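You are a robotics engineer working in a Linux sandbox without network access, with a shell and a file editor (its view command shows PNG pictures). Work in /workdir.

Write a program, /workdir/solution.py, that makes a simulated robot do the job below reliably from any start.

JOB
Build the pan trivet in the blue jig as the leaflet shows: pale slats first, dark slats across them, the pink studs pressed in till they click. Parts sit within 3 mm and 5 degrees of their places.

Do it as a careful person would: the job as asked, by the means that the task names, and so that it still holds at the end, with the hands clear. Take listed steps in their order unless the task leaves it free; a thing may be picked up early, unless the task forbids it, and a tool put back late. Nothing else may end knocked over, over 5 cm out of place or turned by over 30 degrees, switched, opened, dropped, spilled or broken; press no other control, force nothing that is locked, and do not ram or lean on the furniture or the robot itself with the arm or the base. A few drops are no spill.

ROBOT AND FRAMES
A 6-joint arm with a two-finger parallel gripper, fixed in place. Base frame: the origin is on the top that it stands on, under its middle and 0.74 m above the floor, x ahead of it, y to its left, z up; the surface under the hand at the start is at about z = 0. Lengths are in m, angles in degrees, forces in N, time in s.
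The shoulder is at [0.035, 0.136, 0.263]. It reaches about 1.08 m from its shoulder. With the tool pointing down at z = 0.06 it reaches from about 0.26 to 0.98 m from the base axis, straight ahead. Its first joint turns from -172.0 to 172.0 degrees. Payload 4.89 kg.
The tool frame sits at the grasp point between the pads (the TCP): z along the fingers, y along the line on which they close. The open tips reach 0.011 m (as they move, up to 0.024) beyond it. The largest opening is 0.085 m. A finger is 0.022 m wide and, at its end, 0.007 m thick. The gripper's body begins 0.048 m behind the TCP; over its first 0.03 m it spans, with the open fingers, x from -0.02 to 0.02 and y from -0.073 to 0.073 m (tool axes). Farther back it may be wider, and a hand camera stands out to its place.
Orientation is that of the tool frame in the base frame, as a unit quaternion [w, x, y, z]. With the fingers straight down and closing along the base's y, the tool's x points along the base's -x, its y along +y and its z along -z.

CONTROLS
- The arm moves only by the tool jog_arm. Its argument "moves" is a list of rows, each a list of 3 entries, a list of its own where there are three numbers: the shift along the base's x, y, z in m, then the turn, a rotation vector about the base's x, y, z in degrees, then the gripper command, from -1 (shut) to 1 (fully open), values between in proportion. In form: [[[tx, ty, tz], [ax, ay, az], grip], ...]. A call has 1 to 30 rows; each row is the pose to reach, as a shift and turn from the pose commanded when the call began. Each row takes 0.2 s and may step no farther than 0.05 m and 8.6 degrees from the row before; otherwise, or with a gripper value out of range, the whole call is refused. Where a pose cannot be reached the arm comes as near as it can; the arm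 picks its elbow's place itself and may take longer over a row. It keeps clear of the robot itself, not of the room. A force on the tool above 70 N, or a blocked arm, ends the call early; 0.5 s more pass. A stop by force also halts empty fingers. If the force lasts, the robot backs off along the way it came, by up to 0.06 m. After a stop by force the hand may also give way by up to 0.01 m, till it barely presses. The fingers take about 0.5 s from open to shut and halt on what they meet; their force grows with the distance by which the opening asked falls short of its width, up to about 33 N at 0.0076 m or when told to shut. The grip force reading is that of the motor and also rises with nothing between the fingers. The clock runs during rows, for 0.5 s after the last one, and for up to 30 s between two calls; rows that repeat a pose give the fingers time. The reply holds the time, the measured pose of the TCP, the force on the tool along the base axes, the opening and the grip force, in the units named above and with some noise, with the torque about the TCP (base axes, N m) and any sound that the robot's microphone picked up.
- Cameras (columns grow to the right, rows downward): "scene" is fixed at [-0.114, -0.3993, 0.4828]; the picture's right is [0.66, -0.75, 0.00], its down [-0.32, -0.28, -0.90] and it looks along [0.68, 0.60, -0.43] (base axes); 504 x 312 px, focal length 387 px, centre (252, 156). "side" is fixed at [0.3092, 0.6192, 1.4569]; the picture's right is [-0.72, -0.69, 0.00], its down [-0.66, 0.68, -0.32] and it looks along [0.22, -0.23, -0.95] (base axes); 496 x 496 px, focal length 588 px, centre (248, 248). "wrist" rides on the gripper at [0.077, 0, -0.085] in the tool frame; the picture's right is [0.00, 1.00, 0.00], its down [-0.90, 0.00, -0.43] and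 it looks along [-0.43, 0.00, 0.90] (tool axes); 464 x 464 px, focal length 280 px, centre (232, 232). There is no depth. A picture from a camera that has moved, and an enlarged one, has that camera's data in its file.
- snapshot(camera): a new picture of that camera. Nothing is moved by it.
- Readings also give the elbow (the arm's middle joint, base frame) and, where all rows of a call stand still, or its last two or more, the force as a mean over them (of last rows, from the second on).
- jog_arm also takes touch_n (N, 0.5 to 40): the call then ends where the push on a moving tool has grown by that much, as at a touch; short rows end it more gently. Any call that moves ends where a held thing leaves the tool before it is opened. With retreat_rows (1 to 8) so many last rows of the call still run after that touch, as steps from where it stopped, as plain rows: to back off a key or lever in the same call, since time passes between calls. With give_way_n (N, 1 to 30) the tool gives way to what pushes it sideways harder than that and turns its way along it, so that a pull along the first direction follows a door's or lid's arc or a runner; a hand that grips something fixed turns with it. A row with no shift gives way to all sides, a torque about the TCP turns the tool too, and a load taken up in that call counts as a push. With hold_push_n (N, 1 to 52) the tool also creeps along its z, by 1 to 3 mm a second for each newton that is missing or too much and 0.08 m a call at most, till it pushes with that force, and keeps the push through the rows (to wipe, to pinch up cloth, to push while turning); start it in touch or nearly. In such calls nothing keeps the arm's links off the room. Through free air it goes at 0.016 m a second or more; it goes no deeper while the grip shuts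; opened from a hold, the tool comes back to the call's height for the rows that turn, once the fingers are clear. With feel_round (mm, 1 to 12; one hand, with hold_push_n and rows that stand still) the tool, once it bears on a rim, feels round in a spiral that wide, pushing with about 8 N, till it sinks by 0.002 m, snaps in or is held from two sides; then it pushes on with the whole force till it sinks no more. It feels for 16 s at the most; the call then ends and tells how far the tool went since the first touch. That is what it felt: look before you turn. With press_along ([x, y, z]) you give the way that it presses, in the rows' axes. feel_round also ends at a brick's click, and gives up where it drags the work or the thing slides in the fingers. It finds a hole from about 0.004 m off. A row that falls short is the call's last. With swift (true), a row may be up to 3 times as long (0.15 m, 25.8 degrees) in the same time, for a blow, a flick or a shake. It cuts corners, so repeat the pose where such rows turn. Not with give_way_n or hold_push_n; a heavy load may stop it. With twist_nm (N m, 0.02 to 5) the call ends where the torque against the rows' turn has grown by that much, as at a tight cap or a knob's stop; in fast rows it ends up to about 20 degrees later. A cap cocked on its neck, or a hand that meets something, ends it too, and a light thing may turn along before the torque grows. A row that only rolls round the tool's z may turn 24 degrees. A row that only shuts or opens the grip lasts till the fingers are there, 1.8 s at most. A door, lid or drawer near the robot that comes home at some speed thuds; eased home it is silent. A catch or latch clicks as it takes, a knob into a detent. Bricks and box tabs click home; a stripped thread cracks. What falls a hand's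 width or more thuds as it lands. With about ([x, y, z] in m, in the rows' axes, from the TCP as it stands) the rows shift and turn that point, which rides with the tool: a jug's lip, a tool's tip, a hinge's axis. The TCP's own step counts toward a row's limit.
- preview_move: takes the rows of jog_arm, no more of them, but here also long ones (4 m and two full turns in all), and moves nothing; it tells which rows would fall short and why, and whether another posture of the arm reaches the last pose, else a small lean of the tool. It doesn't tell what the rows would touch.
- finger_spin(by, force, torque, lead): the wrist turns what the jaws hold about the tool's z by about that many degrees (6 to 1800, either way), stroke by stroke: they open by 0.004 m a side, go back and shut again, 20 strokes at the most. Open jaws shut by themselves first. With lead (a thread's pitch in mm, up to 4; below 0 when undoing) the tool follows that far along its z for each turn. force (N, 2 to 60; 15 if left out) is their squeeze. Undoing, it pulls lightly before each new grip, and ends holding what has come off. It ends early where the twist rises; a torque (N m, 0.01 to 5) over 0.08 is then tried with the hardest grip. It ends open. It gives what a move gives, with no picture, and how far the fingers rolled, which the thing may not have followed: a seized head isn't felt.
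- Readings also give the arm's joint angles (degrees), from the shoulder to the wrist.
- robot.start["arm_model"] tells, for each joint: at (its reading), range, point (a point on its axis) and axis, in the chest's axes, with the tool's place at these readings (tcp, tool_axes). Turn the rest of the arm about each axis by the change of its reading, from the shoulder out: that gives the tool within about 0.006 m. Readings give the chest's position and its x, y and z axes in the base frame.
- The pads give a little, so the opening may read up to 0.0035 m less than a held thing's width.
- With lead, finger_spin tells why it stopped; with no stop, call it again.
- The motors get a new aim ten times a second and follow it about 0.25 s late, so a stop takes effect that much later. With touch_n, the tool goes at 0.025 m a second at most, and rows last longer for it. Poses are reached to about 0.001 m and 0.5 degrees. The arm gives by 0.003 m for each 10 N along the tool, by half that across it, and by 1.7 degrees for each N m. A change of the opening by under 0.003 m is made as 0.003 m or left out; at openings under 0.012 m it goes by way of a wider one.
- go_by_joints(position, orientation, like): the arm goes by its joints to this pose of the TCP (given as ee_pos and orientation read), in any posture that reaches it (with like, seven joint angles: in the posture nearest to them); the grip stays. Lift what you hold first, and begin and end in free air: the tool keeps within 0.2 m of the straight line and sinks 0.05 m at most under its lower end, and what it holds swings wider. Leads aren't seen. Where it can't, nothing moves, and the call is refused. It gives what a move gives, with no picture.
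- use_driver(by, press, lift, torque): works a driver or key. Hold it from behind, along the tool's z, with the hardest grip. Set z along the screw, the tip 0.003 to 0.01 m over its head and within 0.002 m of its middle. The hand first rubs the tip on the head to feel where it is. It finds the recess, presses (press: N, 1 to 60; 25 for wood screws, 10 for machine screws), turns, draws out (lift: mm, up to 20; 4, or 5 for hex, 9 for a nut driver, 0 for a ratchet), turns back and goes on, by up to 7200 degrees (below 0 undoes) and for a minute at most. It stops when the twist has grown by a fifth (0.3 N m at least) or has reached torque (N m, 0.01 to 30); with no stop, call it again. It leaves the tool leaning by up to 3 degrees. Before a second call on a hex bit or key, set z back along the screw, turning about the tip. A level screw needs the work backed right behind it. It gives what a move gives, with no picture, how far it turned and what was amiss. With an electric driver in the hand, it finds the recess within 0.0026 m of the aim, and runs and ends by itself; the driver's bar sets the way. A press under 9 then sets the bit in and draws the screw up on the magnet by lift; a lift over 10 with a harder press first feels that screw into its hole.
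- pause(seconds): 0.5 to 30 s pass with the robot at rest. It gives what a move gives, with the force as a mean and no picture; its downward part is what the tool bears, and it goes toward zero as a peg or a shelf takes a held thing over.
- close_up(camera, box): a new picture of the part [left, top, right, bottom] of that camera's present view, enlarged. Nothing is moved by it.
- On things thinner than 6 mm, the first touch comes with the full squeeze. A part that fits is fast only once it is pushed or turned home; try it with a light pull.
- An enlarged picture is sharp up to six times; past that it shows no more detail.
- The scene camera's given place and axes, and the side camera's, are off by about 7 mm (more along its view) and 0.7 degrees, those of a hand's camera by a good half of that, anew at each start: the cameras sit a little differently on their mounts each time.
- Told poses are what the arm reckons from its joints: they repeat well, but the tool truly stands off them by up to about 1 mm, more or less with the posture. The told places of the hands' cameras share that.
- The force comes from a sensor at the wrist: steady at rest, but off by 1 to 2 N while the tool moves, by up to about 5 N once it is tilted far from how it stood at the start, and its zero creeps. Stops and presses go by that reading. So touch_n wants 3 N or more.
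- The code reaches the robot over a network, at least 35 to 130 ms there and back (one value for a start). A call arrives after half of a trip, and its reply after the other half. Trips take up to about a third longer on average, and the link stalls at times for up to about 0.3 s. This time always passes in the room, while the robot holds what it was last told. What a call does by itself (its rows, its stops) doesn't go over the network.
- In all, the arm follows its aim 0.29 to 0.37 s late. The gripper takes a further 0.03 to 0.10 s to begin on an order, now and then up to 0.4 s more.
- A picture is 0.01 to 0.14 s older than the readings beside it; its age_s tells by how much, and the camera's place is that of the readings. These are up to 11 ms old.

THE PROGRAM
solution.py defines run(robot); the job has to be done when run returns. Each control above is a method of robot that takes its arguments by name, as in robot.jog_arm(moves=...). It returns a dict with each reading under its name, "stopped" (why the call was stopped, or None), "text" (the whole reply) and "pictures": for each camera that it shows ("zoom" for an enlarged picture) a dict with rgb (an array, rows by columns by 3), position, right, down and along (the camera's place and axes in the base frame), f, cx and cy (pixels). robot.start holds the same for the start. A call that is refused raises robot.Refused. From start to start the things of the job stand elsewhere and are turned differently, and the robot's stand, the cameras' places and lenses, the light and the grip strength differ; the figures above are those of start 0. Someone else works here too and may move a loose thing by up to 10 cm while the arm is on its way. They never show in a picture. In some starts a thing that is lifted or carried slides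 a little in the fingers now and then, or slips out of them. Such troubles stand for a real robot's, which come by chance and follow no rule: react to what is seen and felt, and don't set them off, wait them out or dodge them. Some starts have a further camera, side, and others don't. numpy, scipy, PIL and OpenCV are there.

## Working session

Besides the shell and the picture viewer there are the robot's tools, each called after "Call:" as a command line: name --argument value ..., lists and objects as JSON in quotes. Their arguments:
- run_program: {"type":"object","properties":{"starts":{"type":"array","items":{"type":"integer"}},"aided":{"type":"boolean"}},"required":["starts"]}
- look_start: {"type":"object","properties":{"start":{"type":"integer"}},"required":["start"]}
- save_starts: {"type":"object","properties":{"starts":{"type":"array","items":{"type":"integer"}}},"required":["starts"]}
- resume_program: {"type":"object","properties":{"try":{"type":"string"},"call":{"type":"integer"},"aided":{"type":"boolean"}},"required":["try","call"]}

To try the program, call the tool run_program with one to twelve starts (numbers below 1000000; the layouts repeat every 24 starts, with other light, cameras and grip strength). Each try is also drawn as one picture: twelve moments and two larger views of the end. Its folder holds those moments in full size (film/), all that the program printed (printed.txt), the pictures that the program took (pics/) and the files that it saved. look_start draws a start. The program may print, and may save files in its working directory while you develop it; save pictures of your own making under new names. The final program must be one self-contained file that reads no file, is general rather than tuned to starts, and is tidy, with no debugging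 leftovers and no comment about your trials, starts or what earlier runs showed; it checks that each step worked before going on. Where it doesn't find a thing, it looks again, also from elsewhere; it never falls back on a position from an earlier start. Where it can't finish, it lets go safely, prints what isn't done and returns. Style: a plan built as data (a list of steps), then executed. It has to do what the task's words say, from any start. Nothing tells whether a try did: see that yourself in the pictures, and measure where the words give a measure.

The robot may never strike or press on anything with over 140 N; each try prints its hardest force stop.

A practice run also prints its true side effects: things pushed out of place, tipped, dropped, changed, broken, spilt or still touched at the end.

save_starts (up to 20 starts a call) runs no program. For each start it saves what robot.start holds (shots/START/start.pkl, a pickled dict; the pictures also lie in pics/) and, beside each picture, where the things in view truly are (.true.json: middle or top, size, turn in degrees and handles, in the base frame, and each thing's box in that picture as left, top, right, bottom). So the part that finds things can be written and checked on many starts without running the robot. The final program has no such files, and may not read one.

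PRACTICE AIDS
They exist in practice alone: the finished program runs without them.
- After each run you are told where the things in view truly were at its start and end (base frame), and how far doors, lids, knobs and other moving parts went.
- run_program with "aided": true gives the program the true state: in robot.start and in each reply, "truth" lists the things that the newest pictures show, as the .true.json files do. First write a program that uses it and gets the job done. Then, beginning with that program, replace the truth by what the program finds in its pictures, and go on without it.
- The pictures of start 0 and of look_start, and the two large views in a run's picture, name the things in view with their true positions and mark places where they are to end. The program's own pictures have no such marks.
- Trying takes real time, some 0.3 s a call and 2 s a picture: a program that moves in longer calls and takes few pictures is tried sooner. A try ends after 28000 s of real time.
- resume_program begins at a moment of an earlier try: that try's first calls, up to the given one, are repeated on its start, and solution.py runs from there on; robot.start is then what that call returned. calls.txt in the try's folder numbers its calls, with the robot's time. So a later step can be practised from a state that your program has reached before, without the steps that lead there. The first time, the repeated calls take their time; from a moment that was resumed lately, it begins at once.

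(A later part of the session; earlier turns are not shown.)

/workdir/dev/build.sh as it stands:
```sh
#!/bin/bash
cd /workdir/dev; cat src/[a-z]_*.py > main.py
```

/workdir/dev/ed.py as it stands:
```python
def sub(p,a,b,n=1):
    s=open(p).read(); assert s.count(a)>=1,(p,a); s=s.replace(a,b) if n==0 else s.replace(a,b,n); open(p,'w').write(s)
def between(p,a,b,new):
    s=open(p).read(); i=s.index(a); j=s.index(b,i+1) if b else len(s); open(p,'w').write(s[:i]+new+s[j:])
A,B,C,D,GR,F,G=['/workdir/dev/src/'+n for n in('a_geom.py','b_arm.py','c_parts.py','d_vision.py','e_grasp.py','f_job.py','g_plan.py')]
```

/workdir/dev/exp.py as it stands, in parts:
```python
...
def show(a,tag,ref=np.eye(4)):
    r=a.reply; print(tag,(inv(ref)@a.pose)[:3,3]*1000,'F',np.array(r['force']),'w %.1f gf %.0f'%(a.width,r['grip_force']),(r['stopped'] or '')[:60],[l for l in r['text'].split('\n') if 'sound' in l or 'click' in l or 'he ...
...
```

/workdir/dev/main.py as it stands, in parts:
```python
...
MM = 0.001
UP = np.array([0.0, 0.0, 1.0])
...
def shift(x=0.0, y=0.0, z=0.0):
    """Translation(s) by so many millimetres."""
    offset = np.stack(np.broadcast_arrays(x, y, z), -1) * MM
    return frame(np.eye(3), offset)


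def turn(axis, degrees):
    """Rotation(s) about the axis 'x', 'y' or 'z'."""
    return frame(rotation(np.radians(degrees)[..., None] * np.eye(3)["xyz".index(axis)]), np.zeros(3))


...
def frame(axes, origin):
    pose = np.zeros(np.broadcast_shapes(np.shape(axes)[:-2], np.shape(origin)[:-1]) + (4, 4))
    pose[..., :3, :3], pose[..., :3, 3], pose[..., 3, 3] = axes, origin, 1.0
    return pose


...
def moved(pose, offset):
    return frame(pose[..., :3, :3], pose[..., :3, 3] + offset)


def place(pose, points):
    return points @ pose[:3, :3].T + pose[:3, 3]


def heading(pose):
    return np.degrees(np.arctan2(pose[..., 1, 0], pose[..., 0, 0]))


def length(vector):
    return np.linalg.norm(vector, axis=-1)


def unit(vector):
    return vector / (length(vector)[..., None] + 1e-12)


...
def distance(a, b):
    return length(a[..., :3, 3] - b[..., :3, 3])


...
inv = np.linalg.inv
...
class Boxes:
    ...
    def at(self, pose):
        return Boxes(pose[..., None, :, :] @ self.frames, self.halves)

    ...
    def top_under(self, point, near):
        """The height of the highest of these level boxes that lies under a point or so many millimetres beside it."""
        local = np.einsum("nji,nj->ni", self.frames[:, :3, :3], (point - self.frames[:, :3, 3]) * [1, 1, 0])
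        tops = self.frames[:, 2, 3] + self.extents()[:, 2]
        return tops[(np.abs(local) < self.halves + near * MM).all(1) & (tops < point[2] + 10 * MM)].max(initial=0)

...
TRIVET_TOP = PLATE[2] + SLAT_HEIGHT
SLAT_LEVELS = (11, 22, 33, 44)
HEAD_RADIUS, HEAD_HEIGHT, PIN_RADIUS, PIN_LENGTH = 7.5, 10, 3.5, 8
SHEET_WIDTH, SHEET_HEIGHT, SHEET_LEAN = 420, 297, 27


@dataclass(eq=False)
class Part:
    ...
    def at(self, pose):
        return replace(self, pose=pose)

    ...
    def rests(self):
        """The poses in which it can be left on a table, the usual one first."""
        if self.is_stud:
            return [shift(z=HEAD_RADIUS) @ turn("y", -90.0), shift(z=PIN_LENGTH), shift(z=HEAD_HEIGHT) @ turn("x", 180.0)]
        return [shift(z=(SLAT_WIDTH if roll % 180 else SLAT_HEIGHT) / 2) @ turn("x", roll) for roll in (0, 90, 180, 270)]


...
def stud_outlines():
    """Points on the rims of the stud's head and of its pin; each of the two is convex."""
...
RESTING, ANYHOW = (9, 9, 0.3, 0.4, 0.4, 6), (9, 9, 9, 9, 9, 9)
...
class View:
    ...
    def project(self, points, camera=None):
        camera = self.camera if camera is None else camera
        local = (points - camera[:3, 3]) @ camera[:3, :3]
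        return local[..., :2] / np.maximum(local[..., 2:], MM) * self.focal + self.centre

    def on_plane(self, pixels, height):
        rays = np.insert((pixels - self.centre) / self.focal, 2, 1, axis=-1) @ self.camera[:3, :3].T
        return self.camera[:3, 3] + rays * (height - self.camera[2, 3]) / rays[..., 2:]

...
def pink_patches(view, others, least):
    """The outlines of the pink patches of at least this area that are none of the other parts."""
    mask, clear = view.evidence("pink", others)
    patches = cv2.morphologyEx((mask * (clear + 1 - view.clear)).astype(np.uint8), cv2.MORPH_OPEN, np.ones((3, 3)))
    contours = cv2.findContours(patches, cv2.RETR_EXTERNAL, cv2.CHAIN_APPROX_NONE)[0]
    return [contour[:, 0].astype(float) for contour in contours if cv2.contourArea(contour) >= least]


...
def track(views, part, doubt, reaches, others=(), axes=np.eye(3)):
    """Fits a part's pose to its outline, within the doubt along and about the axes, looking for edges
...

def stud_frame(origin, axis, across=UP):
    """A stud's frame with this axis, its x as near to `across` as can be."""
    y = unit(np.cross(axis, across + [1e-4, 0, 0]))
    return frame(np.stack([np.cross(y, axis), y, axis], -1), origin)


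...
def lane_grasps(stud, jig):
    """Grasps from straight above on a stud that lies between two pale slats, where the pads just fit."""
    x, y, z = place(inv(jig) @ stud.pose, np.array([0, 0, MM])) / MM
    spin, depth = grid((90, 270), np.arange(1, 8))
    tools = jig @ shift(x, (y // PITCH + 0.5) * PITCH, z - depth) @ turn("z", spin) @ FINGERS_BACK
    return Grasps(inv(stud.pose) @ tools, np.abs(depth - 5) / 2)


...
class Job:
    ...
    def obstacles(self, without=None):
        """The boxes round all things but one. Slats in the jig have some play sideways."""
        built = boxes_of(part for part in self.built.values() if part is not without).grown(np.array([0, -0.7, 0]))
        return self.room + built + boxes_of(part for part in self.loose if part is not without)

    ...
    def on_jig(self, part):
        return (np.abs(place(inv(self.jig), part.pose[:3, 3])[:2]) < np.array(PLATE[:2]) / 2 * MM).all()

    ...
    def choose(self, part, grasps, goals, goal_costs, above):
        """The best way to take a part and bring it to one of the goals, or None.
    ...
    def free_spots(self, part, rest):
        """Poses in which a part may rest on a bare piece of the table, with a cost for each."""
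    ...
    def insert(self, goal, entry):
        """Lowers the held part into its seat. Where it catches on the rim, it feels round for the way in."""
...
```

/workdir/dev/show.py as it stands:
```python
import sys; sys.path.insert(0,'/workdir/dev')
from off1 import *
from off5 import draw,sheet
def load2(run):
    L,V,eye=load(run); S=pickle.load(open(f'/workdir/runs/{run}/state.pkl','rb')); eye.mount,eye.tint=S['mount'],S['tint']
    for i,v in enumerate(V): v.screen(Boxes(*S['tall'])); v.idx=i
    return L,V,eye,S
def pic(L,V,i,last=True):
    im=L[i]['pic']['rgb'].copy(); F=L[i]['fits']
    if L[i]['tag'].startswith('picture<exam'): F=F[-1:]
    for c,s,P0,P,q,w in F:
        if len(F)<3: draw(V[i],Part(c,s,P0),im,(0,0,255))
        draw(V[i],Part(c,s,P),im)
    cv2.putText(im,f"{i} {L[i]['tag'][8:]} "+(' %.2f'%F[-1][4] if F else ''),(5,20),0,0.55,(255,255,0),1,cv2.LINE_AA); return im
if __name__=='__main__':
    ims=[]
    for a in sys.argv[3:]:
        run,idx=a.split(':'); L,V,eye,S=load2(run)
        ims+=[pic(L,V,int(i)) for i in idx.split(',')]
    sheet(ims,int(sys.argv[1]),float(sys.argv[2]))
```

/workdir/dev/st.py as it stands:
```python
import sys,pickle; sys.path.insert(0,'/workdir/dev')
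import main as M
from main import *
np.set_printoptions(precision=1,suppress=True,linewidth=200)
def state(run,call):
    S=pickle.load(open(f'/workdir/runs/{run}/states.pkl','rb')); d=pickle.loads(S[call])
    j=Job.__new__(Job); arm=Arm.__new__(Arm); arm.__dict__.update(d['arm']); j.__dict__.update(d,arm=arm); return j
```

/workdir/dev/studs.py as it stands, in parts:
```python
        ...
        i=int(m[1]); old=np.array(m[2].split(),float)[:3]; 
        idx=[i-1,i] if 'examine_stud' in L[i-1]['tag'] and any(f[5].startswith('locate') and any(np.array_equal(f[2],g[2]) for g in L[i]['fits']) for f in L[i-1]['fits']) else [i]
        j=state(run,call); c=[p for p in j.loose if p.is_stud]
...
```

Call:
run_program --starts '[11,13,14,23]'

```text
start 11: the program ran to its end; ended at 1840 s after 923 calls; force stops 0; side effects: none; picture: runs/029_start11/film.png
truly, at the start (base frame, m): long pale slat middle [0.309, -0.353, 0.011], turned 1.0 degrees; short pale slat middle [0.333, -0.265, 0.011], turned 6.0 degrees; long pale slat middle [0.384, -0.219, 0.011], turned 2.0 degrees; long pale slat middle [0.348, -0.165, 0.011], turned -4.0 degrees; short pale slat middle [0.348, -0.105, 0.011], turned 0.0 degrees; short dark slat middle [0.24, -0.662, 0.011], turned -2.0 degrees; long dark slat middle [0.372, -0.741, 0.011], turned 2.0 degrees; long dark slat middle [0.332, -0.79, 0.011], turned -1.0 degrees; short dark slat middle [0.304, -0.828, 0.011], turned -4.0 degrees; long dark slat middle [0.276, -0.925, 0.011], turned 20.0 degrees; silicone stud middle [0.202, -0.159, 0.008], turned -74.0 degrees; silicone stud middle [0.212, -0.235, 0.008], turned -132.0 degrees; silicone stud middle [0.401, -0.42, 0.008], turned 46.0 degrees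; silicone stud middle [0.386, -0.658, 0.008], turned 5.0 degrees; silicone stud middle [0.185, -0.76, 0.013], turned -90.0 degrees; silicone stud middle [0.125, -0.796, 0.008], turned -137.0 degrees
truly, at the end (base frame, m): long pale slat middle [0.285, -0.5, 0.023], turned -90.0 degrees; short pale slat middle [0.365, -0.501, 0.023], turned 90.0 degrees; long pale slat middle [0.325, -0.5, 0.023], turned -90.0 degrees; long pale slat middle [0.245, -0.5, 0.023], turned -90.0 degrees; short pale slat middle [0.205, -0.5, 0.023], turned -90.0 degrees; short dark slat middle [0.286, -0.58, 0.023], turned 0.0 degrees; long dark slat middle [0.285, -0.461, 0.023], turned 0.0 degrees; long dark slat middle [0.285, -0.54, 0.023], turned -180.0 degrees; short dark slat middle [0.285, -0.42, 0.023], turned -180.0 degrees; long dark slat middle [0.285, -0.5, 0.023], turned 0.0 degrees; silicone stud middle [0.225, -0.461, 0.035], turned -34.0 degrees; silicone stud middle [0.345, -0.5, 0.035], turned 118.0 degrees; silicone stud middle [0.345, -0.461, 0.035], turned 103.0 degrees; silicone stud middle [0.225, -0.54, 0.035], turned -110.0 degrees; silicone stud middle [0.345, -0.54, 0.035], turned 100.0 degrees; silicone stud middle [0.225, -0.5, 0.035], turned 20.0 degrees
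the trivet is built

start 13: the program ran to its end; ended at 2008 s after 1051 calls; force stops 0; side effects: none; picture: runs/029_start13/film.png
truly, at the start (base frame, m): long pale slat middle [0.424, -0.201, 0.011], turned 42.0 degrees; short pale slat middle [0.48, -0.049, 0.011], turned 50.0 degrees; long pale slat middle [0.408, -0.051, 0.011], turned 45.0 degrees; long pale slat middle [0.418, 0.013, 0.011], turned 42.0 degrees; short pale slat middle [0.225, -0.054, 0.011], turned 25.0 degrees; short dark slat middle [0.73, -0.33, 0.011], turned 56.0 degrees; long dark slat middle [0.752, -0.395, 0.011], turned 41.0 degrees; long dark slat middle [0.791, -0.446, 0.011], turned 50.0 degrees; short dark slat middle [0.785, -0.515, 0.011], turned 49.0 degrees; long dark slat middle [0.818, -0.566, 0.011], turned 57.0 degrees; silicone stud middle [0.408, 0.095, 0.008], turned 54.0 degrees; silicone stud middle [0.3, -0.18, 0.013], turned -45.0 degrees; silicone stud middle [0.504, -0.403, 0.008], turned 113.0 degrees; silicone stud middle [0.599, -0.435, 0.008], turned 173.0 degrees; silicone stud middle [0.668, -0.548, 0.013], turned -45.0 degrees; silicone stud middle [0.892, -0.442, 0.008], turned 107.0 degrees
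truly, at the end (base frame, m): long pale slat middle [0.556, -0.294, 0.023], turned -45.0 degrees; short pale slat middle [0.612, -0.237, 0.023], turned 135.0 degrees; long pale slat middle [0.584, -0.265, 0.023], turned -45.0 degrees; long pale slat middle [0.527, -0.322, 0.023], turned 135.0 degrees; short pale slat middle [0.499, -0.35, 0.023], turned -45.0 degrees; short dark slat middle [0.612, -0.35, 0.023], turned 45.0 degrees; long dark slat middle [0.584, -0.322, 0.023], turned 45.0 degrees; long dark slat middle [0.556, -0.294, 0.023], turned 45.0 degrees; short dark slat middle [0.499, -0.237, 0.023], turned 45.0 degrees; long dark slat middle [0.527, -0.265, 0.023], turned 45.0 degrees; silicone stud middle [0.542, -0.364, 0.035], turned -11.0 degrees; silicone stud middle [0.57, -0.223, 0.035], turned 56.0 degrees; silicone stud middle [0.627, -0.279, 0.035], turned -145.0 degrees; silicone stud middle [0.598, -0.251, 0.035], turned -124.0 degrees; silicone stud middle [0.514, -0.336, 0.035], turned -9.0 degrees; silicone stud middle [0.485, -0.307, 0.035], turned 149.0 degrees
lay the short dark slat at (80, 0): the part in the hand does not look as it should
clear the jig of stray studs: the part is not where it was
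the trivet is built

start 14: the program ran to its end; ended at 2266 s after 1245 calls; force stops 0; side effects: none; picture: runs/029_start14/film.png
truly, at the start (base frame, m): long pale slat middle [0.322, -0.328, 0.011], turned -6.0 degrees; short pale slat middle [0.306, -0.256, 0.011], turned -1.0 degrees; long pale slat middle [0.418, -0.214, 0.011], turned -1.0 degrees; long pale slat middle [0.326, -0.178, 0.011], turned 0.0 degrees; short pale slat middle [0.227, -0.109, 0.011], turned -23.0 degrees; short dark slat middle [0.303, -0.657, 0.011], turned -1.0 degrees; long dark slat middle [0.35, -0.724, 0.011], turned 2.0 degrees; long dark slat middle [0.329, -0.769, 0.011], turned 5.0 degrees; short dark slat middle [0.31, -0.819, 0.011], turned -8.0 degrees; long dark slat middle [0.342, -0.877, 0.011], turned -8.0 degrees; silicone stud middle [0.185, -0.24, 0.013], turned -90.0 degrees; silicone stud middle [0.154, -0.619, 0.008], turned 74.0 degrees; silicone stud middle [0.13, -0.358, 0.008], turned 154.0 degrees; silicone stud middle [0.185, -0.76, 0.013], turned -90.0 degrees; silicone stud middle [0.347, -0.946, 0.008], turned 53.0 degrees; leaflet middle [0.584, -0.481, 0.133], turned -94.0 degrees
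truly, at the end (base frame, m): long pale slat middle [0.285, -0.5, 0.023], turned -90.0 degrees; short pale slat middle [0.365, -0.5, 0.023], turned -90.0 degrees; long pale slat middle [0.325, -0.5, 0.023], turned 90.0 degrees; long pale slat middle [0.245, -0.5, 0.023], turned -90.0 degrees; short pale slat middle [0.205, -0.5, 0.023], turned -90.0 degrees; short dark slat middle [0.285, -0.58, 0.023], turned 0.0 degrees; long dark slat middle [0.285, -0.46, 0.023], turned 0.0 degrees; long dark slat middle [0.286, -0.541, 0.023], turned 0.0 degrees; short dark slat middle [0.285, -0.42, 0.023], turned -180.0 degrees; long dark slat middle [0.285, -0.5, 0.023], turned 0.0 degrees; silicone stud middle [0.226, -0.541, 0.035], turned 101.0 degrees; silicone stud middle [0.345, -0.5, 0.035], turned -36.0 degrees; silicone stud middle [0.345, -0.46, 0.035], turned -178.0 degrees; silicone stud middle [0.225, -0.5, 0.035], turned -48.0 degrees; silicone stud middle [0.346, -0.541, 0.035], turned -103.0 degrees; silicone stud middle [0.227, -0.561, 0.019], turned 170.0 degrees
clear the jig of stray studs: the part is not where it was
clear the jig of stray studs: the part is not where it was
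clear the jig of stray studs: the part is not where it was
clear the jig of stray studs: the part is not where it was
clear the jig of stray studs: the part is not where it was
clear the jig of stray studs: the part is not where it was
clear the jig of stray studs: a stud on the jig cannot be reached
clear the jig of stray studs: a stud on the jig cannot be reached
clear the jig of stray studs: the part is not where it was
clear the jig of stray studs: the part is not where it was
clear the jig of stray studs: the part is not where it was
clear the jig of stray studs: the part is not where it was
press in the stud at (40, 60): no click was heard
press in the stud at (40, -60): no click was heard
press in the stud at (-40, -60): no part for it can be taken
press in the stud at (-40, -60): no part for it can be taken
press in the stud at (-40, -60): no part for it can be taken
press in the stud at (-40, -60): no part for it can be taken
press in the stud at (-40, -60): no part for it can be taken
press in the stud at (-40, -60): no part for it can be taken
press in the stud at (-40, -60): no part for it can be taken
press in the stud at (-40, -60): no part for it can be taken
not done: clear the jig of stray studs; press in the stud at (-40, -60)

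start 23: the program ran to its end; ended at 1780 s after 950 calls; force stops 0; side effects: none; picture: runs/029_start23/film.png
truly, at the start (base frame, m): long pale slat middle [0.492, -0.115, 0.011], turned 53.0 degrees; short pale slat middle [0.413, -0.113, 0.011], turned 36.0 degrees; long pale slat middle [0.411, -0.05, 0.011], turned 47.0 degrees; long pale slat middle [0.397, 0.01, 0.011], turned 44.0 degrees; short pale slat middle [0.192, -0.102, 0.011], turned 16.0 degrees; short dark slat middle [0.66, -0.42, 0.011], turned 34.0 degrees; long dark slat middle [0.753, -0.419, 0.011], turned 40.0 degrees; long dark slat middle [0.785, -0.453, 0.011], turned 45.0 degrees; short dark slat middle [0.823, -0.489, 0.011], turned 43.0 degrees; long dark slat middle [0.815, -0.615, 0.011], turned 44.0 degrees; silicone stud middle [0.383, 0.094, 0.008], turned 154.0 degrees; silicone stud middle [0.301, -0.18, 0.013], turned -45.0 degrees; silicone stud middle [0.598, -0.103, 0.008], turned -110.0 degrees; silicone stud middle [0.429, -0.519, 0.008], turned -146.0 degrees; silicone stud middle [0.668, -0.548, 0.013], turned -45.0 degrees; silicone stud middle [0.808, -0.562, 0.008], turned -6.0 degrees
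truly, at the end (base frame, m): long pale slat middle [0.556, -0.294, 0.023], turned -45.0 degrees; short pale slat middle [0.612, -0.237, 0.023], turned -45.0 degrees; long pale slat middle [0.584, -0.265, 0.023], turned -45.0 degrees; long pale slat middle [0.527, -0.322, 0.023], turned -45.0 degrees; short pale slat middle [0.499, -0.35, 0.023], turned -45.0 degrees; short dark slat middle [0.612, -0.35, 0.023], turned 45.0 degrees; long dark slat middle [0.527, -0.265, 0.023], turned 45.0 degrees; long dark slat middle [0.584, -0.322, 0.023], turned 45.0 degrees; short dark slat middle [0.499, -0.237, 0.023], turned 45.0 degrees; long dark slat middle [0.555, -0.294, 0.023], turned -135.0 degrees; silicone stud middle [0.598, -0.251, 0.035], turned -123.0 degrees; silicone stud middle [0.513, -0.336, 0.035], turned -156.0 degrees; silicone stud middle [0.57, -0.222, 0.035], turned -123.0 degrees; silicone stud middle [0.542, -0.365, 0.035], turned 11.0 degrees; silicone stud middle [0.626, -0.28, 0.035], turned -71.0 degrees; silicone stud middle [0.485, -0.307, 0.035], turned -123.0 degrees
lay the long pale slat at (0, 0): the part slipped out of the fingers
lay the long pale slat at (0, 0): the part slipped out of the fingers
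the trivet is built
```

```bash
cd /workdir; grep -n "MESS" runs/029_start*/trace.txt | cut -c1-80; awk '/MESS/{n++} n>=4' runs/029_start14/trace.txt | cut -c1-200 | head -90
```

```text
runs/029_start11/trace.txt:163:   MESS 60 -20 True
runs/029_start11/trace.txt:258:   MESS -20 60 True
runs/029_start11/trace.txt:348:   MESS -100 20 True
runs/029_start11/trace.txt:396:   MESS -60 -60 True
runs/029_start13/trace.txt:171:   MESS -60 20 True
runs/029_start13/trace.txt:261:   MESS 20 60 True
runs/029_start13/trace.txt:360:   MESS 100 -20 True
runs/029_start13/trace.txt:431:   MESS 60 -60 True
runs/029_start14/trace.txt:144:   MESS -60 20 True
runs/029_start14/trace.txt:229:   MESS -20 60 True
runs/029_start14/trace.txt:327:   MESS -100 -20 True
runs/029_start14/trace.txt:394:   MESS 60 -60 True
runs/029_start23/trace.txt:195:   MESS 60 -20 True
runs/029_start23/trace.txt:300:   MESS -20 -60 True
runs/029_start23/trace.txt:398:   MESS -100 -20 True
runs/029_start23/trace.txt:413:   MESS 60 -60 True
   MESS 60 -60 True
    t1370 grip<let_go<carry_out err [0. 0. 0.] F [ 2.4 -0.6  0.4] w26.5  
STEP find the loose parts t1371 real1121 call 736
    parts [170, 171, 172, 173, 174] pi0(63,-60,27)0
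STEP clear the jig of stray studs t1392 real1133 call 748
    examined 176 ('pink', 0) [ 60.5 -57.6  18.4  78.4 -19.7 133.2] z [0.9 0.  0.5] False True
    choose None pink [ 60.5 -57.6  18.4]
    choose None pink [ 60.5 -57.6  18.4]
    choose dark open 30 lean 0/0 camup 0.0 tip [20.  0.  4.] t0.1
    track 177 take<set_aside<dig_out dark 130 d [ 1.1 -0.1  0.1 -0.  -0.1  0.2] q0.85 at [80.1  1.1 23.1]
    choose dark open 30 lean 10/10 camup -0.2 tip [20.   0.   5.9] t0.1
    t1408 take<set_aside<dig_out err [ 0.7 -0.1 -0.3] F [-0.8  0.3  0.3] w30.0  
    t1410 grip<take<set_aside err [-0.1  0.   0.1] F [-1.   0.4  0.3] w16.0  
    t1418 put_down<set_aside<dig_out err [-0.1  0.1  3.3] F [-0.2  0.9  0.3] w16.0 stopped in row 13: the force on the tool changed by as much as was ask 
    t1419 grip<let_go<put_down err [ 0.   0.  -0.1] F [-0.1  0.9  0. ] w24.8  
    examined 179 ('pink', 0) [ 60.1 -57.7  18.2  78.5 -19.1 133.9] z [0.9 0.  0.5] False True
    choose None pink [ 60.1 -57.7  18.2]
    choose None pink [ 60.1 -57.7  18.2]
    choose dark open 30 lean 0/0 camup 0.0 tip [-20.   0.   4.] t0.1
    track 180 take<set_aside<dig_out dark 210 d [ 0.4 -0.5  0.   0.   0.1  0.2] q0.65 at [40.5  0.4 23. ]
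    choose dark open 30 lean 0/0 camup 0.0 tip [-20.   0.   4.] t0.1
    t1433 take<set_aside<dig_out err [-0.6  0.3 -0.3] F [0.1 0.2 0.3] w30.0  
    t1434 grip<take<set_aside err [0.  0.  0.1] F [ 0.6 -0.1  0.2] w16.0  
    t1444 put_down<set_aside<dig_out err [-0.2  0.1  4.1] F [ 0.1  0.1 -0.9] w16.0 stopped in row 13: the force on the tool changed by as much as was ask 
    t1445 grip<let_go<put_down err [ 0.  -0.2 -0.1] F [ 0.4 -0.1 -0.4] w24.8  
    examined 182 ('pink', 0) [ 59.9 -57.6  20.2 112.1 -26.9 112.3] z [1. 0. 0.] True True
    choose None pink [ 59.9 -57.6  20.2]
    choose pink open 30 lean 0/0 camup 0.0 tip [-5.   1.7  1.9] t0.2
    track 183 take<set_aside<<genexpr> pink 0 d [-0.  -0.4  1.  -7.4  0.1 -0. ] q0.27 at [ 61.  -57.8  20.1]
TROUBLE the part is not where it was call 784
STEP find the loose parts t1457 real1183 call 784
    parts [184, 185, 186, 187, 188] da130(240,60,11)0 da210(0,-180,12)0 pi0(-61,-179,27)0 pi0(60,-179,27)0 pi0(62,-61,17)0
STEP clear the jig of stray studs t1475 real1194 call 795
    examined 190 ('pink', 0) [ 60.  -57.5  20.1 112.2 -26.6 112.6] z [1. 0. 0.] True True
    choose None pink [ 60.  -57.5  20.1]
    choose pink open 30 lean 0/0 camup 0.0 tip [-5.   1.9  1.9] t0.3
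    track 191 take<set_aside<<genexpr> pink 0 d [-0.  -0.7  1.   1.8  0.4  0. ] q0.30 at [ 61.3 -57.3  20.1]
TROUBLE the part is not where it was call 801
STEP find the loose parts t1488 real1204 call 801
    parts [192, 193, 194, 195, 196] da130(240,60,11)0 da210(0,-180,12)0 pi0(59,-179,27)0 pi0(-61,-180,27)0 pi0(63,-60,17)0
STEP clear the jig of stray studs t1506 real1215 call 813
    examined 198 ('pink', 0) [ 59.8 -57.4  20.  112.  -27.  112.3] z [1. 0. 0.] True True
    choose None pink [ 59.8 -57.4  20. ]
    choose pink open 30 lean 0/0 camup 0.0 tip [-5.   1.9  1.9] t0.3
    track 199 take<set_aside<<genexpr> pink 0 d [ 0.  -0.1  0.7 -5.8  0.2 -0. ] q0.21 at [ 60.5 -57.7  20. ]
TROUBLE the part is not where it was call 819
STEP find the loose parts t1519 real1225 call 819
    parts [200, 201, 202, 203, 204] da130(240,60,11)0 da210(0,-180,12)0 pi0(-61,-179,27)0 pi0(59,-179,27)0 pi0(61,-61,17)0
STEP clear the jig of stray studs t1537 real1235 call 831
    examined 206 ('pink', 0) [ 59.9 -57.4  19.9 112.3 -26.5 112.7] z [1. 0. 0.] True True
    choose None pink [ 59.9 -57.4  19.9]
    choose pink open 30 lean 0/0 camup 0.0 tip [-5.   1.9  1.9] t0.3
    track 207 take<set_aside<<genexpr> pink 0 d [-0.  -0.7  1.3  1.7  0.2  0. ] q0.29 at [ 61.4 -57.4  19.9]
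TROUBLE the part is not where it was call 837
STEP find the loose parts t1551 real1245 call 837
    parts [208, 209, 210, 211, 212] da130(240,60,11)0 da210(0,-180,12)0 pi0(-61,-179,27)0 pi0(59,-179,27)0 pi0(61,-61,17)0
STEP clear the jig of stray studs t1570 real1256 call 849
    examined 214 ('pink', 0) [ 59.8 -57.4  20.  112.3 -26.6 112.6] z [1. 0. 0.] True True
    choose None pink [ 59.8 -57.4  20. ]
    choose pink open 30 lean 0/0 camup 0.0 tip [-5.   1.9  1.9] t0.2
    track 215 take<set_aside<<genexpr> pink 0 d [-0.  -0.2  0.4 -3.5  0.1 -0. ] q0.22 at [ 60.2 -57.5  20. ]
TROUBLE the part is not where it was call 855
STEP find the loose parts t1583 real1265 call 855
    parts [216, 217, 218, 219, 220] da130(240,60,11)0 da210(0,-180,12)0 pi0(62,-61,17)0 pi0(59,-179,27)0 pi0(-60,-179,27)0
STEP clear the jig of stray studs t1601 real1275 call 867
    examined 222 ('pink', 0) [ 59.8 -57.3  20.  112.  -26.9 112.4] z [1. 0. 0.] True True
    choose None pink [ 59.8 -57.3  20. ]
    choose pink open 30 lean 0/0 camup 0.0 tip [-5.  2.  2.] t0.3
    track 223 take<set_aside<<genexpr> pink 0 d [-0.  -0.4  0.4 -6.7  0.1 -0. ] q0.22 at [ 60.3 -57.1  19.9]
TROUBLE the part is not where it was call 873
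STEP find the loose parts t1614 real1285 call 873
    parts [224, 225, 226, 227, 228] da130(240,60,11)0 da210(0,-180,12)0 pi0(-61,-179,27)0 pi0(59,-179,27)0 pi0(62,-61,17)0
STEP clear the jig of stray studs t1632 real1296 call 885
    examined 230 ('pink', 0) [ 60.4 -57.8  18.3  77.5 -19.9 132.9] z [0.9 0.  0.5] False True
    choose None pink [ 60.4 -57.8  18.3]
    choose None pink [ 60.4 -57.8  18.3]
TROUBLE a stud on the jig cannot be reached call 889
STEP find the loose parts t1641 real1303 call 889
    parts [231, 232, 233, 234, 235] da130(240,60,11)0 da210(0,-180,12)0 pi0(-61,-179,27)0 pi0(62,-62,17)0 pi0(59,-179,27)0
STEP clear the jig of stray studs t1656 real1312 call 899
    examined 237 ('pink', 0) [ 60.6 -58.1  18.6  78.1 -19.5 133.4] z [0.9 0.  0.5] False True
    choose None pink [ 60.6 -58.1  18.6]
    choose None pink [ 60.6 -58.1  18.6]
TROUBLE a stud on the jig cannot be reached call 903
STEP find the loose parts t1664 real1318 call 903
    parts [238, 239, 240, 241, 242] da130(240,60,11)0 da210(0,-180,12)0 pi0(-61,-179,27)0 pi0(59,-179,27)0 pi0(61,-61,17)0
STEP clear the jig of stray studs t1682 real1329 call 913
    examined 244 ('pink', 0) [ 59.9 -57.6  20.3 112.  -26.9 112.4] z [1. 0. 0.] True True
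    choose None pink [ 59.9 -57.6  20.3]
    choose pink open 30 lean 0/0 camup 0.0 tip [-5.   1.8  1.9] t0.3
```

```bash
cd /workdir; grep -n -B8 "TROUBLE" runs/029_start13/trace.txt | cut -c1-200; grep -n -B6 "no click" runs/029_start14/trace.txt | cut -c1-200
```

```text
384-STEP lay the short dark slat at (80, 0) t1361 real1101 call 711
385-    examined 161 ('dark', 130) [200.8  59.8  10.7  -0.1  -0.3  90.1] z [ 0. -0.  1.] True True
386-    choose dark open 30 lean 0/0 camup -0.0 tip [20.  0.  4.] t0.0
387-    track 162 take<fetch<lay_slat dark 130 d [-0.3  0.3  0.1  0.  -0.2  0.1] q1.00 at [200.5  59.5  10.8]
388-    choose dark open 30 lean 0/0 camup -0.0 tip [20.  0.  4.] t0.0
389-    t1377 take<fetch<lay_slat err [-0.1  0.4 -1.1] F [0.1 1.  0.6] w29.9  
390-    t1378 grip<take<fetch err [0. 0. 0.] F [0.  1.1 0.9] w15.8  
391-    track 163 look_in_hand<insert<lay_slat dark 130 d [ 0.  0.  0.  0. -0. -0.] q0.00 at [80.6 -0.3 60.6]
392:TROUBLE the part in the hand does not look as it should call 723
--
439-    choose dark open 30 lean 0/0 camup -0.0 tip [20.  0.  4.] t0.1
440-    track 189 take<set_aside<dig_out dark 130 d [ 0.2 -0.6  0.1  0.  -0.2  0.2] q0.81 at [80.6  0.2 23.1]
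441-    choose dark open 30 lean 0/0 camup -0.0 tip [20.  0.  4.] t0.0
442-    t1555 take<set_aside<dig_out err [ 0.1 -0.  -0.2] F [0.3 1.  1. ] w30.2  
443-    t1556 grip<take<set_aside err [0.  0.  0.1] F [0.4 0.6 1.2] w15.8  
444-    t1564 put_down<set_aside<dig_out err [-0.3 -0.2  3.2] F [0.  1.1 0.9] w15.8 stopped in row 13: the force on the tool changed by as much as was ask 
445-    t1566 grip<let_go<put_down err [0. 0. 0.] F [0.  0.9 0.6] w24.8  
446-    examined 191 ('pink', 0) [  60.2  -63.5   21.7  -71.2 -165.    -0.2] z [ 0. -0. -1.] False False
447:TROUBLE the part is not where it was call 829
536-STEP find the loose parts t1902 real1476 call 1035
537-    parts [288, 289, 290, 291, 292] pi0(61,-60,17)0 pi0(40,68,7)0 pi0(41,-62,7)0
538-STEP press in the stud at (40, 60) t1918 real1486 call 1045
539-    examined 294 ('pink', 0) [  39.6   60.7   34.    -0.7   -0.2 -144.7] z [0. 0. 1.] True True
540-    track 295 press_in_stud<carry_out<run pink 0 d [-0.4  0.6 -0.5  1.9  0.2 -1.6] q1.00 at [39.6 60.6 34.5]
541-    t1934 touch_top<press_in_stud<carry_out err [ 0.5 -0.4  8.4] F [ 0.2 -0.3  0. ] w0.0 stopped in row 13: the force on the tool changed by as much as was ask 
542:TROUBLE no click was heard call 1062
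--
546-    track 301 press_in_stud<carry_out<run pink 0 d [ 0.5  1.1 -0.6 -0.  -1.3 -0.3] q1.00 at [40.5 61.1 34.4]
547-    t1971 touch_top<press_in_stud<carry_out err [ 0.6 -0.5  8.4] F [ 0.3 -0.2  0.3] w0.0 stopped in row 12: the force on the tool changed by as much as was ask 
548-STEP press in the stud at (40, -60) t1984 real1544 call 1085
549-    examined 303 ('pink', 0) [  40.8  -58.8   33.9   -0.2   -0.1 -121.7] z [0. 0. 1.] True True
550-    track 304 press_in_stud<carry_out<run pink 0 d [ 0.7  0.9 -0.5  1.8  0.2  0.1] q1.00 at [ 40.7 -59.1  34.5]
551-    t1998 touch_top<press_in_stud<carry_out err [ 0.5 -0.7  8.5] F [ 0.2 -0.1  0. ] w0.0 stopped in row 13: the force on the tool changed by as much as was ask 
552:TROUBLE no click was heard call 1102
```

```bash
cd /workdir; python3 dev/show.py 4 0.7 029_start14:181,182,183,191 029_start13:163,190,191,189
```

```text
(no output)
```

View /workdir/dev/a.png

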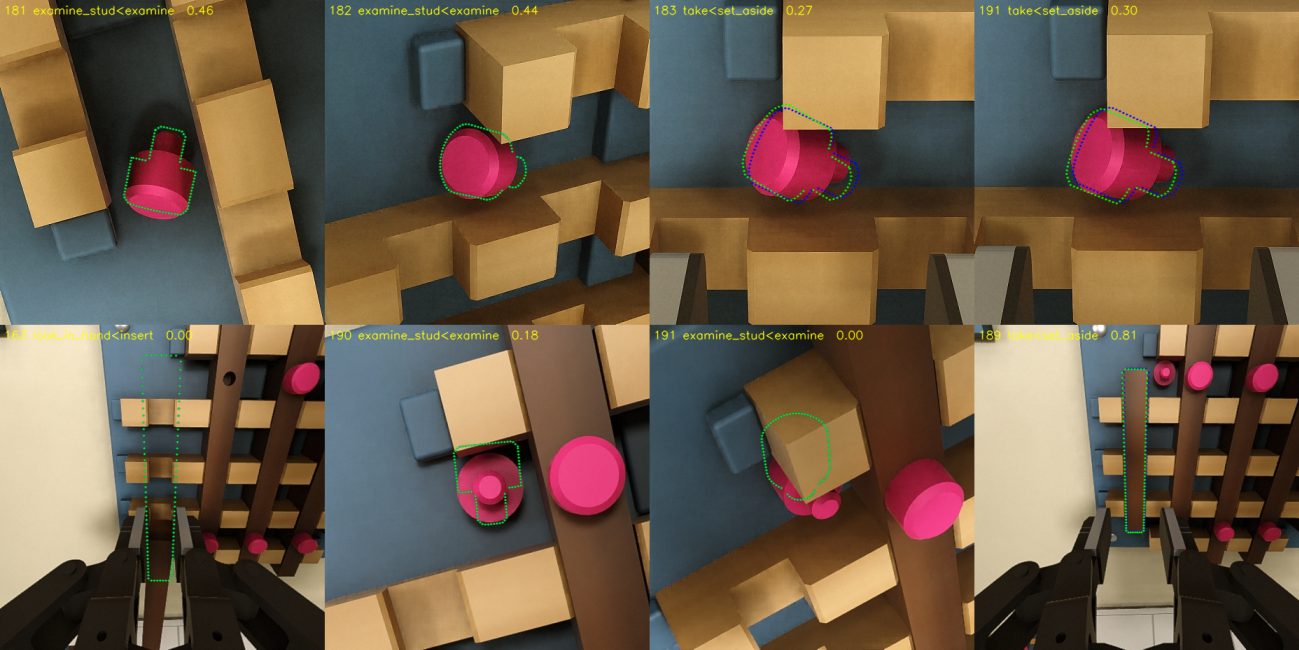

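```bash
cd /workdir/dev; cat > e1.py <<'E'
from ed import *
sub(C,'HEAD_RADIUS, HEAD_HEIGHT, PIN_RADIUS, PIN_LENGTH = 7.5, 10, 3.5, 8\n','''HEAD_RADIUS, HEAD_HEIGHT, PIN_RADIUS, PIN_LENGTH = 7.5, 10, 3.5, 8

# How a stud can rest on a level top: the slope of its axis (degrees), and the height of its frame.
STUD_RESTS = {0: HEAD_RADIUS, 30: 6.5, 90: PIN_LENGTH, -90: HEAD_HEIGHT}
''')
sub(C,'SHEET_WIDTH, SHEET_HEIGHT, SHEET_LEAN = 420, 297, 27\n','')
sub(C,'SLAT_LEVELS = (11, 22, 33, 44)\n','SLAT_LEVELS = (11, 22, 33, 44)\nSHEET_WIDTH, SHEET_HEIGHT, SHEET_LEAN = 420, 297, 27\n')
sub(C,'''            return [shift(z=HEAD_RADIUS) @ turn("y", -90.0), shift(z=PIN_LENGTH), shift(z=HEAD_HEIGHT) @ turn("x", 180.0)]
''','''            return [shift(z=height) @ turn("y", slope - 90.0) for slope, height in STUD_RESTS.items()]
''')
between(D,'def stud_frame(',None,'''def stud_frame(origin, axis):
    """A stud's frame with this axis, its x as nearly upward as can be."""
    y = unit(np.cross(axis, UP + [1e-4, 0, 0]))
    return frame(np.stack([np.cross(y, axis), y, axis], -1), origin)


def guess_stud(view, near, others):
    """For each way to rest, the likeliest pose of the stud that shows nearest to this point.

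    Each trial direction of its axis is compared with the patch by its widths."""
    outlines = pink_patches(view, others, (4 * MM * view.focal / length(near - view.camera[:3, 3])) ** 2)
    if not outlines:
        return []
    outline = min(outlines, key=lambda o: length(o.mean(0) - view.project(near)))
    camera = view.camera[:3, 3]
    ray = unit(view.on_plane(outline.mean(0), camera[2] - 1) - camera) * length(near - camera)
    spins = turn("z", np.arange(0, 360, 7.5))
    ways, middle = spins[:, :2, 0].T, view.project(camera + ray)
    seen = ((outline - middle) @ ways).max(0)

    def compare(axes):
        widths = ((view.project(place(frame(axes, camera + ray), stud_outlines().reshape(-1, 3))) - middle) @ ways).max(0)
        terms = np.c_[widths, ways.T]
        scale, du, dv = fitted = np.linalg.lstsq(terms, seen, rcond=None)[0]
        across = view.camera[:3, :2] @ [du, dv] * (ray @ view.camera[:3, 2]) / view.focal
        return np.abs(terms @ fitted - seen).mean(), frame(axes, camera + (ray + across) / scale)

    return [min(map(compare, (spins @ turn("y", slope - 90.0))[:, :3, :3]), key=lambda item: item[0])[1]
            for slope in STUD_RESTS]


def fit_stud(views, stud, doubt, reaches, others):
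    """Fits a stud's pose, and rates it with each view counting alike, however little of the stud it would show."""
    pose = track(views, stud, doubt, reaches, others)[0]
    return pose, np.mean([track([view], stud.at(pose), np.full(6, 0.01), (3,), others)[1] for view in views])


def locate_stud(views, stud, others):
    """The pose of a stud near this one, and how well it fits.

    The first view tells little about the distance, so with a second one several distances are tried."""
    guesses = [moved(pose, unit(pose[:3, 3] - views[0].camera[:3, 3]) * farther * MM)
               for pose in guess_stud(views[0], stud.pose[:3, 3], others) for farther in ((-2, 3, 8) if views[1:] else (2,))]
    guesses += [pose for view in views[1:] for pose in guess_stud(view, stud.pose[:3, 3], others)]
    fits = [fit_stud(views, stud.at(pose), ANYHOW, (20, 8, 4, 3), others) for pose in guesses]
    return max(fits, key=lambda fit: fit[1], default=(stud.pose, 0.0))


def settle_stud(views, stud, others, ground, holes, least):
    """Tries a stud in each way to rest on the ground under it. It is sure if it fits at least so well.

    Where the pin does not show, it is likelier to point down at a hole and up elsewhere."""
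    half = HEAD_HEIGHT / 2 * MM * UP
    head, spin = place(stud.pose, half), turn("z", heading(stud.pose @ turn("y", 90.0)))
    rests = [(slope, height, -0.02 * (slope > 0)) for slope, height in STUD_RESTS.items()]
    if length(holes[:, :2, 3] - head[:2]).min() < 4 * MM:
        rests.append((90, 0, 0.06))
    fits = []
    for (slope, height, bonus), top in itertools.product(rests, {ground.top_under(head, near) for near in (0, 5)}):
        pose = shift(z=top / MM + height) @ spin @ turn("y", slope - 90.0)
        pose = moved(pose, views[0].on_plane(views[0].project(head), place(pose, half)[2]) - place(pose, half))
        pose, share = fit_stud(views, stud.at(pose), RESTING, (8, 4, 3), others)
        fits.append((share + bonus, pose))
    score, pose = max(fits, key=lambda fit: fit[0])
    stud.sure = score > least
    if stud.sure:
        stud.pose = pose
    stud.pose = stud_frame(stud.pose[:3, 3], stud.pose[:3, 2])
''')
E
python3 e1.py; ./build.sh; cd ..; grep -n "stud_frame\|rests()" dev/main.py; (python3 dev/studs.py 028_start9 029_start14 029_start13 | cut -c1-150 > /tmp/o1.txt &  python3 dev/studs.py 029_start11 029_start23 $(ls runs | grep "^02[67]_" | grep -v start21 | while read r; do [ -f runs/$r/log.pkl ] && echo $r; done) > /tmp/o2.txt; wait); cat /tmp/o1.txt; echo; cat /tmp/o2.txt
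```

```text
850:def stud_frame(origin, axis):
917:    stud.pose = stud_frame(stud.pose[:3, 3], stud.pose[:3, 2])
1443:        spots, costs = self.free_spots(part, max(part.rests(), key=lambda rest: rest[2, :3] @ part.pose[2, :3]))
1457:        spots, costs = self.free_spots(part, shift(z=part.size / 2) @ turn("y", -90.0) if standing else part.rests()[0])
1479:            options = [self.free_spots(self.held, rest) for rest in self.held.rests()]
028_start9 [61, 62] [ 59.8 -20.3  28. ] -1. True False -> [ 59.8 -20.3  22.6] -1.0 True 0.50 t2.0
028_start9 [68, 69] [ 59.9 -20.   38.2] -1. False True -> [ 59.9 -20.2  20.2] 1.0 True 0.66 t2.1
028_start9 [76, 77] [ 59.8 -20.1  37.2] -1. False True -> [ 59.8 -20.2  19.7] 1.0 True 0.66 t2.2
028_start9 [84, 85] [ 59.8 -20.3  37.9] -1. False True -> [ 59.9 -20.4  22.8] -1.0 True 0.62 t343.1
028_start9 [92, 93] [ 59.9 -20.4  28. ] -1. True False -> [ 60.3 -20.5  20.1] 1.0 False 0.65 t1.8
028_start9 [99, 100] [ 59.9 -20.1  38. ] -1. False True -> [ 60.3 -20.6  20. ] 1.0 False 0.65 t1.8
028_start9 [107, 108] [ 59.8 -20.   28. ] -1. True False -> [ 60.3 -20.4  19.9] 1.0 False 0.63 t2.2
028_start9 [114, 115] [ 59.9 -20.   36.4] -1. False True -> [ 60.1 -20.2  22.7] -1.0 True 0.50 t1.9
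028_start9 [117, 118] [ 60.3 -20.3  36.3] -1. False True -> [ 60.1 -20.2  20.1] 1.0 True 0.80 t2.0
028_start9 [120, 121] [ 59.6 -20.3  37.7] -1. False True -> [ 59.9 -20.3  19.7] 1.0 True 0.83 t2.0
028_start9 [129, 130] [ 59.8 -20.3  28.7] -1. True True -> [ 59.9 -20.3  20. ] 1.0 True 0.88 t2.0
028_start9 [193, 194] [ 20.7 -60.3  35.6] -1. False True -> [ 20.7 -60.5  27.9] -1.0 True 0.50 t1.9
028_start9 [196, 197] [ 21.  -60.3  29.6] -1. False True -> [ 21.  -60.3  28.4] -1.0 True 0.50 t1.8
028_start9 [248, 249] [-99.2 -20.5  27.4] -1. False True -> [-99.2 -20.5  22.1] -1.0 True 0.85 t1.8
029_start14 [60] [-64.5  19.7  22.1] -1. True True -> [-73.7  29.7  12.8] -0.0 False 0.70 t0.3
029_start14 [63] [-64.3  19.7  21.9] -1. True True -> [-64.3  19.1  27. ] 1.0 False 0.47 t0.2
029_start14 [66] [-64.5  19.9  21.8] -1. True True -> [-69.9  28.3  10. ] -1.0 True 0.67 t0.4
029_start14 [93] [200.5  19.5  10.7] -1. True True -> [200.2  20.2   9.9] -1.0 True 1.00 t0.3
029_start14 [101] [-20.7  56.8  28.1] -1. True True -> [-20.5  53.9  39. ] 1.0 False 0.43 t0.1
029_start14 [104] [-21.   57.1  27.8] -1. True True -> [-20.5  53.9  39. ] 1.0 False 0.00 t0.1
029_start14 [107] [-20.9  56.9  28.2] -1. True True -> [-20.5  53.9  39. ] 1.0 False 0.00 t0.1
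029_start14 [176] [ 60.5 -57.6  18.4] 0.5 False True -> [ 59.2 -52.3   6.4] 1.0 False 0.76 t0.4
029_start14 [182] [ 59.9 -57.6  20.2] 0. True True -> [ 60.3 -57.8  18.5] 0.5 True 0.90 t0.4
029_start14 [190] [ 60.  -57.5  20.1] 0. True True -> [ 60.5 -57.7  18.5] 0.5 True 0.93 t0.4
029_start14 [198] [ 59.8 -57.4  20. ] 0. True True -> [ 60.3 -57.7  18.5] 0.5 True 0.93 t0.4
029_start14 [206] [ 59.9 -57.4  19.9] 0. True True -> [ 60.5 -57.7  18.5] 0.5 True 0.96 t0.4
029_start14 [214] [ 59.8 -57.4  20. ] 0. True True -> [ 60.2 -57.7  18.5] 0.5 True 0.93 t0.4
029_start14 [222] [ 59.8 -57.3  20. ] 0. True True -> [ 60.3 -57.7  18.5] 0.5 True 0.95 t0.4
029_start14 [244] [ 59.9 -57.6  20.3] 0. True True -> [ 60.2 -57.5  18.5] 0.5 True 0.94 t0.4
029_start14 [252] [ 60.  -57.3  20.1] 0. True True -> [ 60.4 -57.5  18.5] 0.5 True 0.93 t0.4
029_start14 [260] [ 60.1 -57.4  20. ] 0. True True -> [ 60.5 -57.8  18.5] 0.5 True 0.95 t0.4
029_start14 [268] [ 59.9 -57.5  20.3] 0. True True -> [ 60.2 -57.7  18.5] 0.5 True 0.94 t0.4
029_start13 [67] [-55.5  19.3  21.8] -1. True True -> [-54.2  24.1   7.6] 0.0 True 0.81 t0.4
029_start13 [70] [-55.2  19.3  22. ] -1. True True -> [-55.6  26.8   8. ] 0.9 False 0.88 t0.4
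029_start13 [109] [23.4 57.8 25.1] -0. True True -> [20.1 58.9 27. ] 1.0 False 0.00 t0.2
029_start13 [112] [23.4 57.8 25.2] -0. True True -> [17.8 70.9  9.6] 0.1 False 0.56 t0.4
029_start13 [115] [23.3 58.  24.9] -0. True True -> [20.1 58.9 27. ] 1.0 False 0.00 t0.1
029_start13 [155] [106.4 -17.   18.9] 0. True True -> [106.5 -17.7  19.3] -1.0 False 0.95 t0.5
029_start13 [158] [106.4 -17.3  19.2] 0. True True -> [106.6 -18.3  20. ] -1.0 False 0.96 t0.5
bash:  8491 Killed                     python3 dev/studs.py 029_start11 029_start23 $(ls runs | grep "^02[67]_" | grep -v start21 | while read r; do
    [ -f runs/$r/log.pkl ] && echo $r;
done) > /tmp/o2.txt
```

```bash
cd /workdir; sed -i "s/any(f\[5\].startswith('locate') and any/any('locate' in f[5] and any/" dev/studs.py; for r in 029_start11 029_start13 029_start14 029_start23 $(ls runs | grep "^02[67]_" | grep -v start21); do [ -f runs/$r/log.pkl ] && /usr/bin/time -f "$r %M kB %e s" python3 dev/studs.py $r 2>&1 | cut -c1-150; done
```

```text
bash: line 361: /usr/bin/time: No such file or directory
bash: line 361: /usr/bin/time: No such file or directory
bash: line 361: /usr/bin/time: No such file or directory
bash: line 361: /usr/bin/time: No such file or directory
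bash: line 361: /usr/bin/time: No such file or directory
bash: line 361: /usr/bin/time: No such file or directory
bash: line 361: /usr/bin/time: No such file or directory
bash: line 361: /usr/bin/time: No such file or directory
bash: line 361: /usr/bin/time: No such file or directory
bash: line 361: /usr/bin/time: No such file or directory
bash: line 361: /usr/bin/time: No such file or directory
bash: line 361: /usr/bin/time: No such file or directory
bash: line 361: /usr/bin/time: No such file or directory
bash: line 361: /usr/bin/time: No such file or directory
bash: line 361: /usr/bin/time: No such file or directory
bash: line 361: /usr/bin/time: No such file or directory
```

```bash
cd /workdir; for r in 029_start11 029_start13 029_start14 029_start23 $(ls runs | grep "^02[67]_" | grep -v start21); do [ -f runs/$r/log.pkl ] && python3 dev/studs.py $r 2>&1 | cut -c1-150; done
```

```text
029_start11 [152, 153] [-106.9   20.2   19.7] 0. True True -> [-106.7   19.9   18.7] 0.5 True 0.85 t1.9
029_start11 [155, 156] [-106.    18.9   19.8] 0. True True -> [-106.4   19.5   18.6] 0.5 True 0.94 t2.3
029_start14 [181, 182] [ 59.9 -57.6  20.2] 0. True True -> [ 60.5 -57.9  18.7] 0.5 True 0.97 t2.2
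029_start14 [189, 190] [ 60.  -57.5  20.1] 0. True True -> [ 60.6 -57.7  18.6] 0.5 True 0.94 t2.1
029_start14 [197, 198] [ 59.8 -57.4  20. ] 0. True True -> [ 60.3 -57.6  18.4] 0.5 True 0.96 t2.2
029_start14 [205, 206] [ 59.9 -57.4  19.9] 0. True True -> [ 60.3 -57.6  18.2] 0.5 True 0.95 t2.2
029_start14 [213, 214] [ 59.8 -57.4  20. ] 0. True True -> [ 60.3 -57.7  18.5] 0.5 True 0.96 t2.4
029_start14 [221, 222] [ 59.8 -57.3  20. ] 0. True True -> [ 60.3 -57.5  18.3] 0.5 True 0.96 t2.1
029_start14 [243, 244] [ 59.9 -57.6  20.3] 0. True True -> [ 60.5 -57.9  19.1] 0.5 True 0.96 t2.2
029_start14 [251, 252] [ 60.  -57.3  20.1] 0. True True -> [ 60.5 -57.5  18.6] 0.5 True 0.93 t2.2
029_start14 [259, 260] [ 60.1 -57.4  20. ] 0. True True -> [ 60.5 -57.7  18.4] 0.5 True 0.97 t2.1
029_start14 [267, 268] [ 59.9 -57.5  20.3] 0. True True -> [ 60.5 -57.8  18.8] 0.5 True 0.96 t2.3
```

```bash
cd /workdir; cat > dev/t2.py <<'E'
import sys,time; sys.path.insert(0,'/workdir/dev')
from st import *
j=state('029_start14',885)
stud=[p for p in j.loose if p.is_stud and j.on_jig(p)][0]
rng=np.random.default_rng(0)
def tryit(P):
    stud.pose=stud_frame(P[:3,3],P[:3,2]); part=stud
    spots, costs = j.free_spots(part, max(part.rests(), key=lambda rest: rest[2, :3] @ part.pose[2, :3]))
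    apart = np.nonzero(distance(spots, part.pose) > 0.04)[0][:100]
    return [j.choose(part,g,spots[apart],costs[apart],2) for g in (lane_grasps(part,j.jig),)]
print([str(s) for s in j.built])
bad=0;n=0
others=j.obstacles(without=stud)
for k in range(400):
    slope=rng.choice(list(STUD_RESTS)); spin=rng.uniform(0,360); x=rng.uniform(36,84); y=rng.choice([-60,-20,20,60])+rng.uniform(-5,5)
    P=j.jig@shift(x,y,12+STUD_RESTS[slope])@turn('z',spin)@turn('y',slope-90.)
    pts=place(P,stud_outlines().reshape(-1,3)); l=place(inv(j.jig),pts)*1000
    if np.abs(l[:,1]-(y//40+.5)*40).max()>12 or l[:,0].min()<28: continue
    r=tryit(P)[0]; n+=1
    if r is None: bad+=1; print('none',slope,'spin %.0f x %.0f y %.0f'%(spin,x,y))
    if n>=70: break
print(bad,n)
E
python3 dev/t2.py
```

```text
['long pale slat at (0, 0)', 'long pale slat at (0, 40)', 'long pale slat at (0, -40)', 'short pale slat at (0, 80)', 'short pale slat at (0, -80)', 'long dark slat at (0, 0)', 'stud at (0, 60)', 'long dark slat at (-40, 0)', 'stud at (-40, 60)', 'stud at (0, -60)', 'short dark slat at (-80, 0)']
none 30 spin 138 x 84 y 25
none 30 spin 320 x 81 y -21
none 30 spin 155 x 59 y -15
none 30 spin 154 x 56 y -19
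none 30 spin 101 x 45 y 24
none 30 spin 9 x 44 y 24
none 30 spin 251 x 43 y 18
7 70
```

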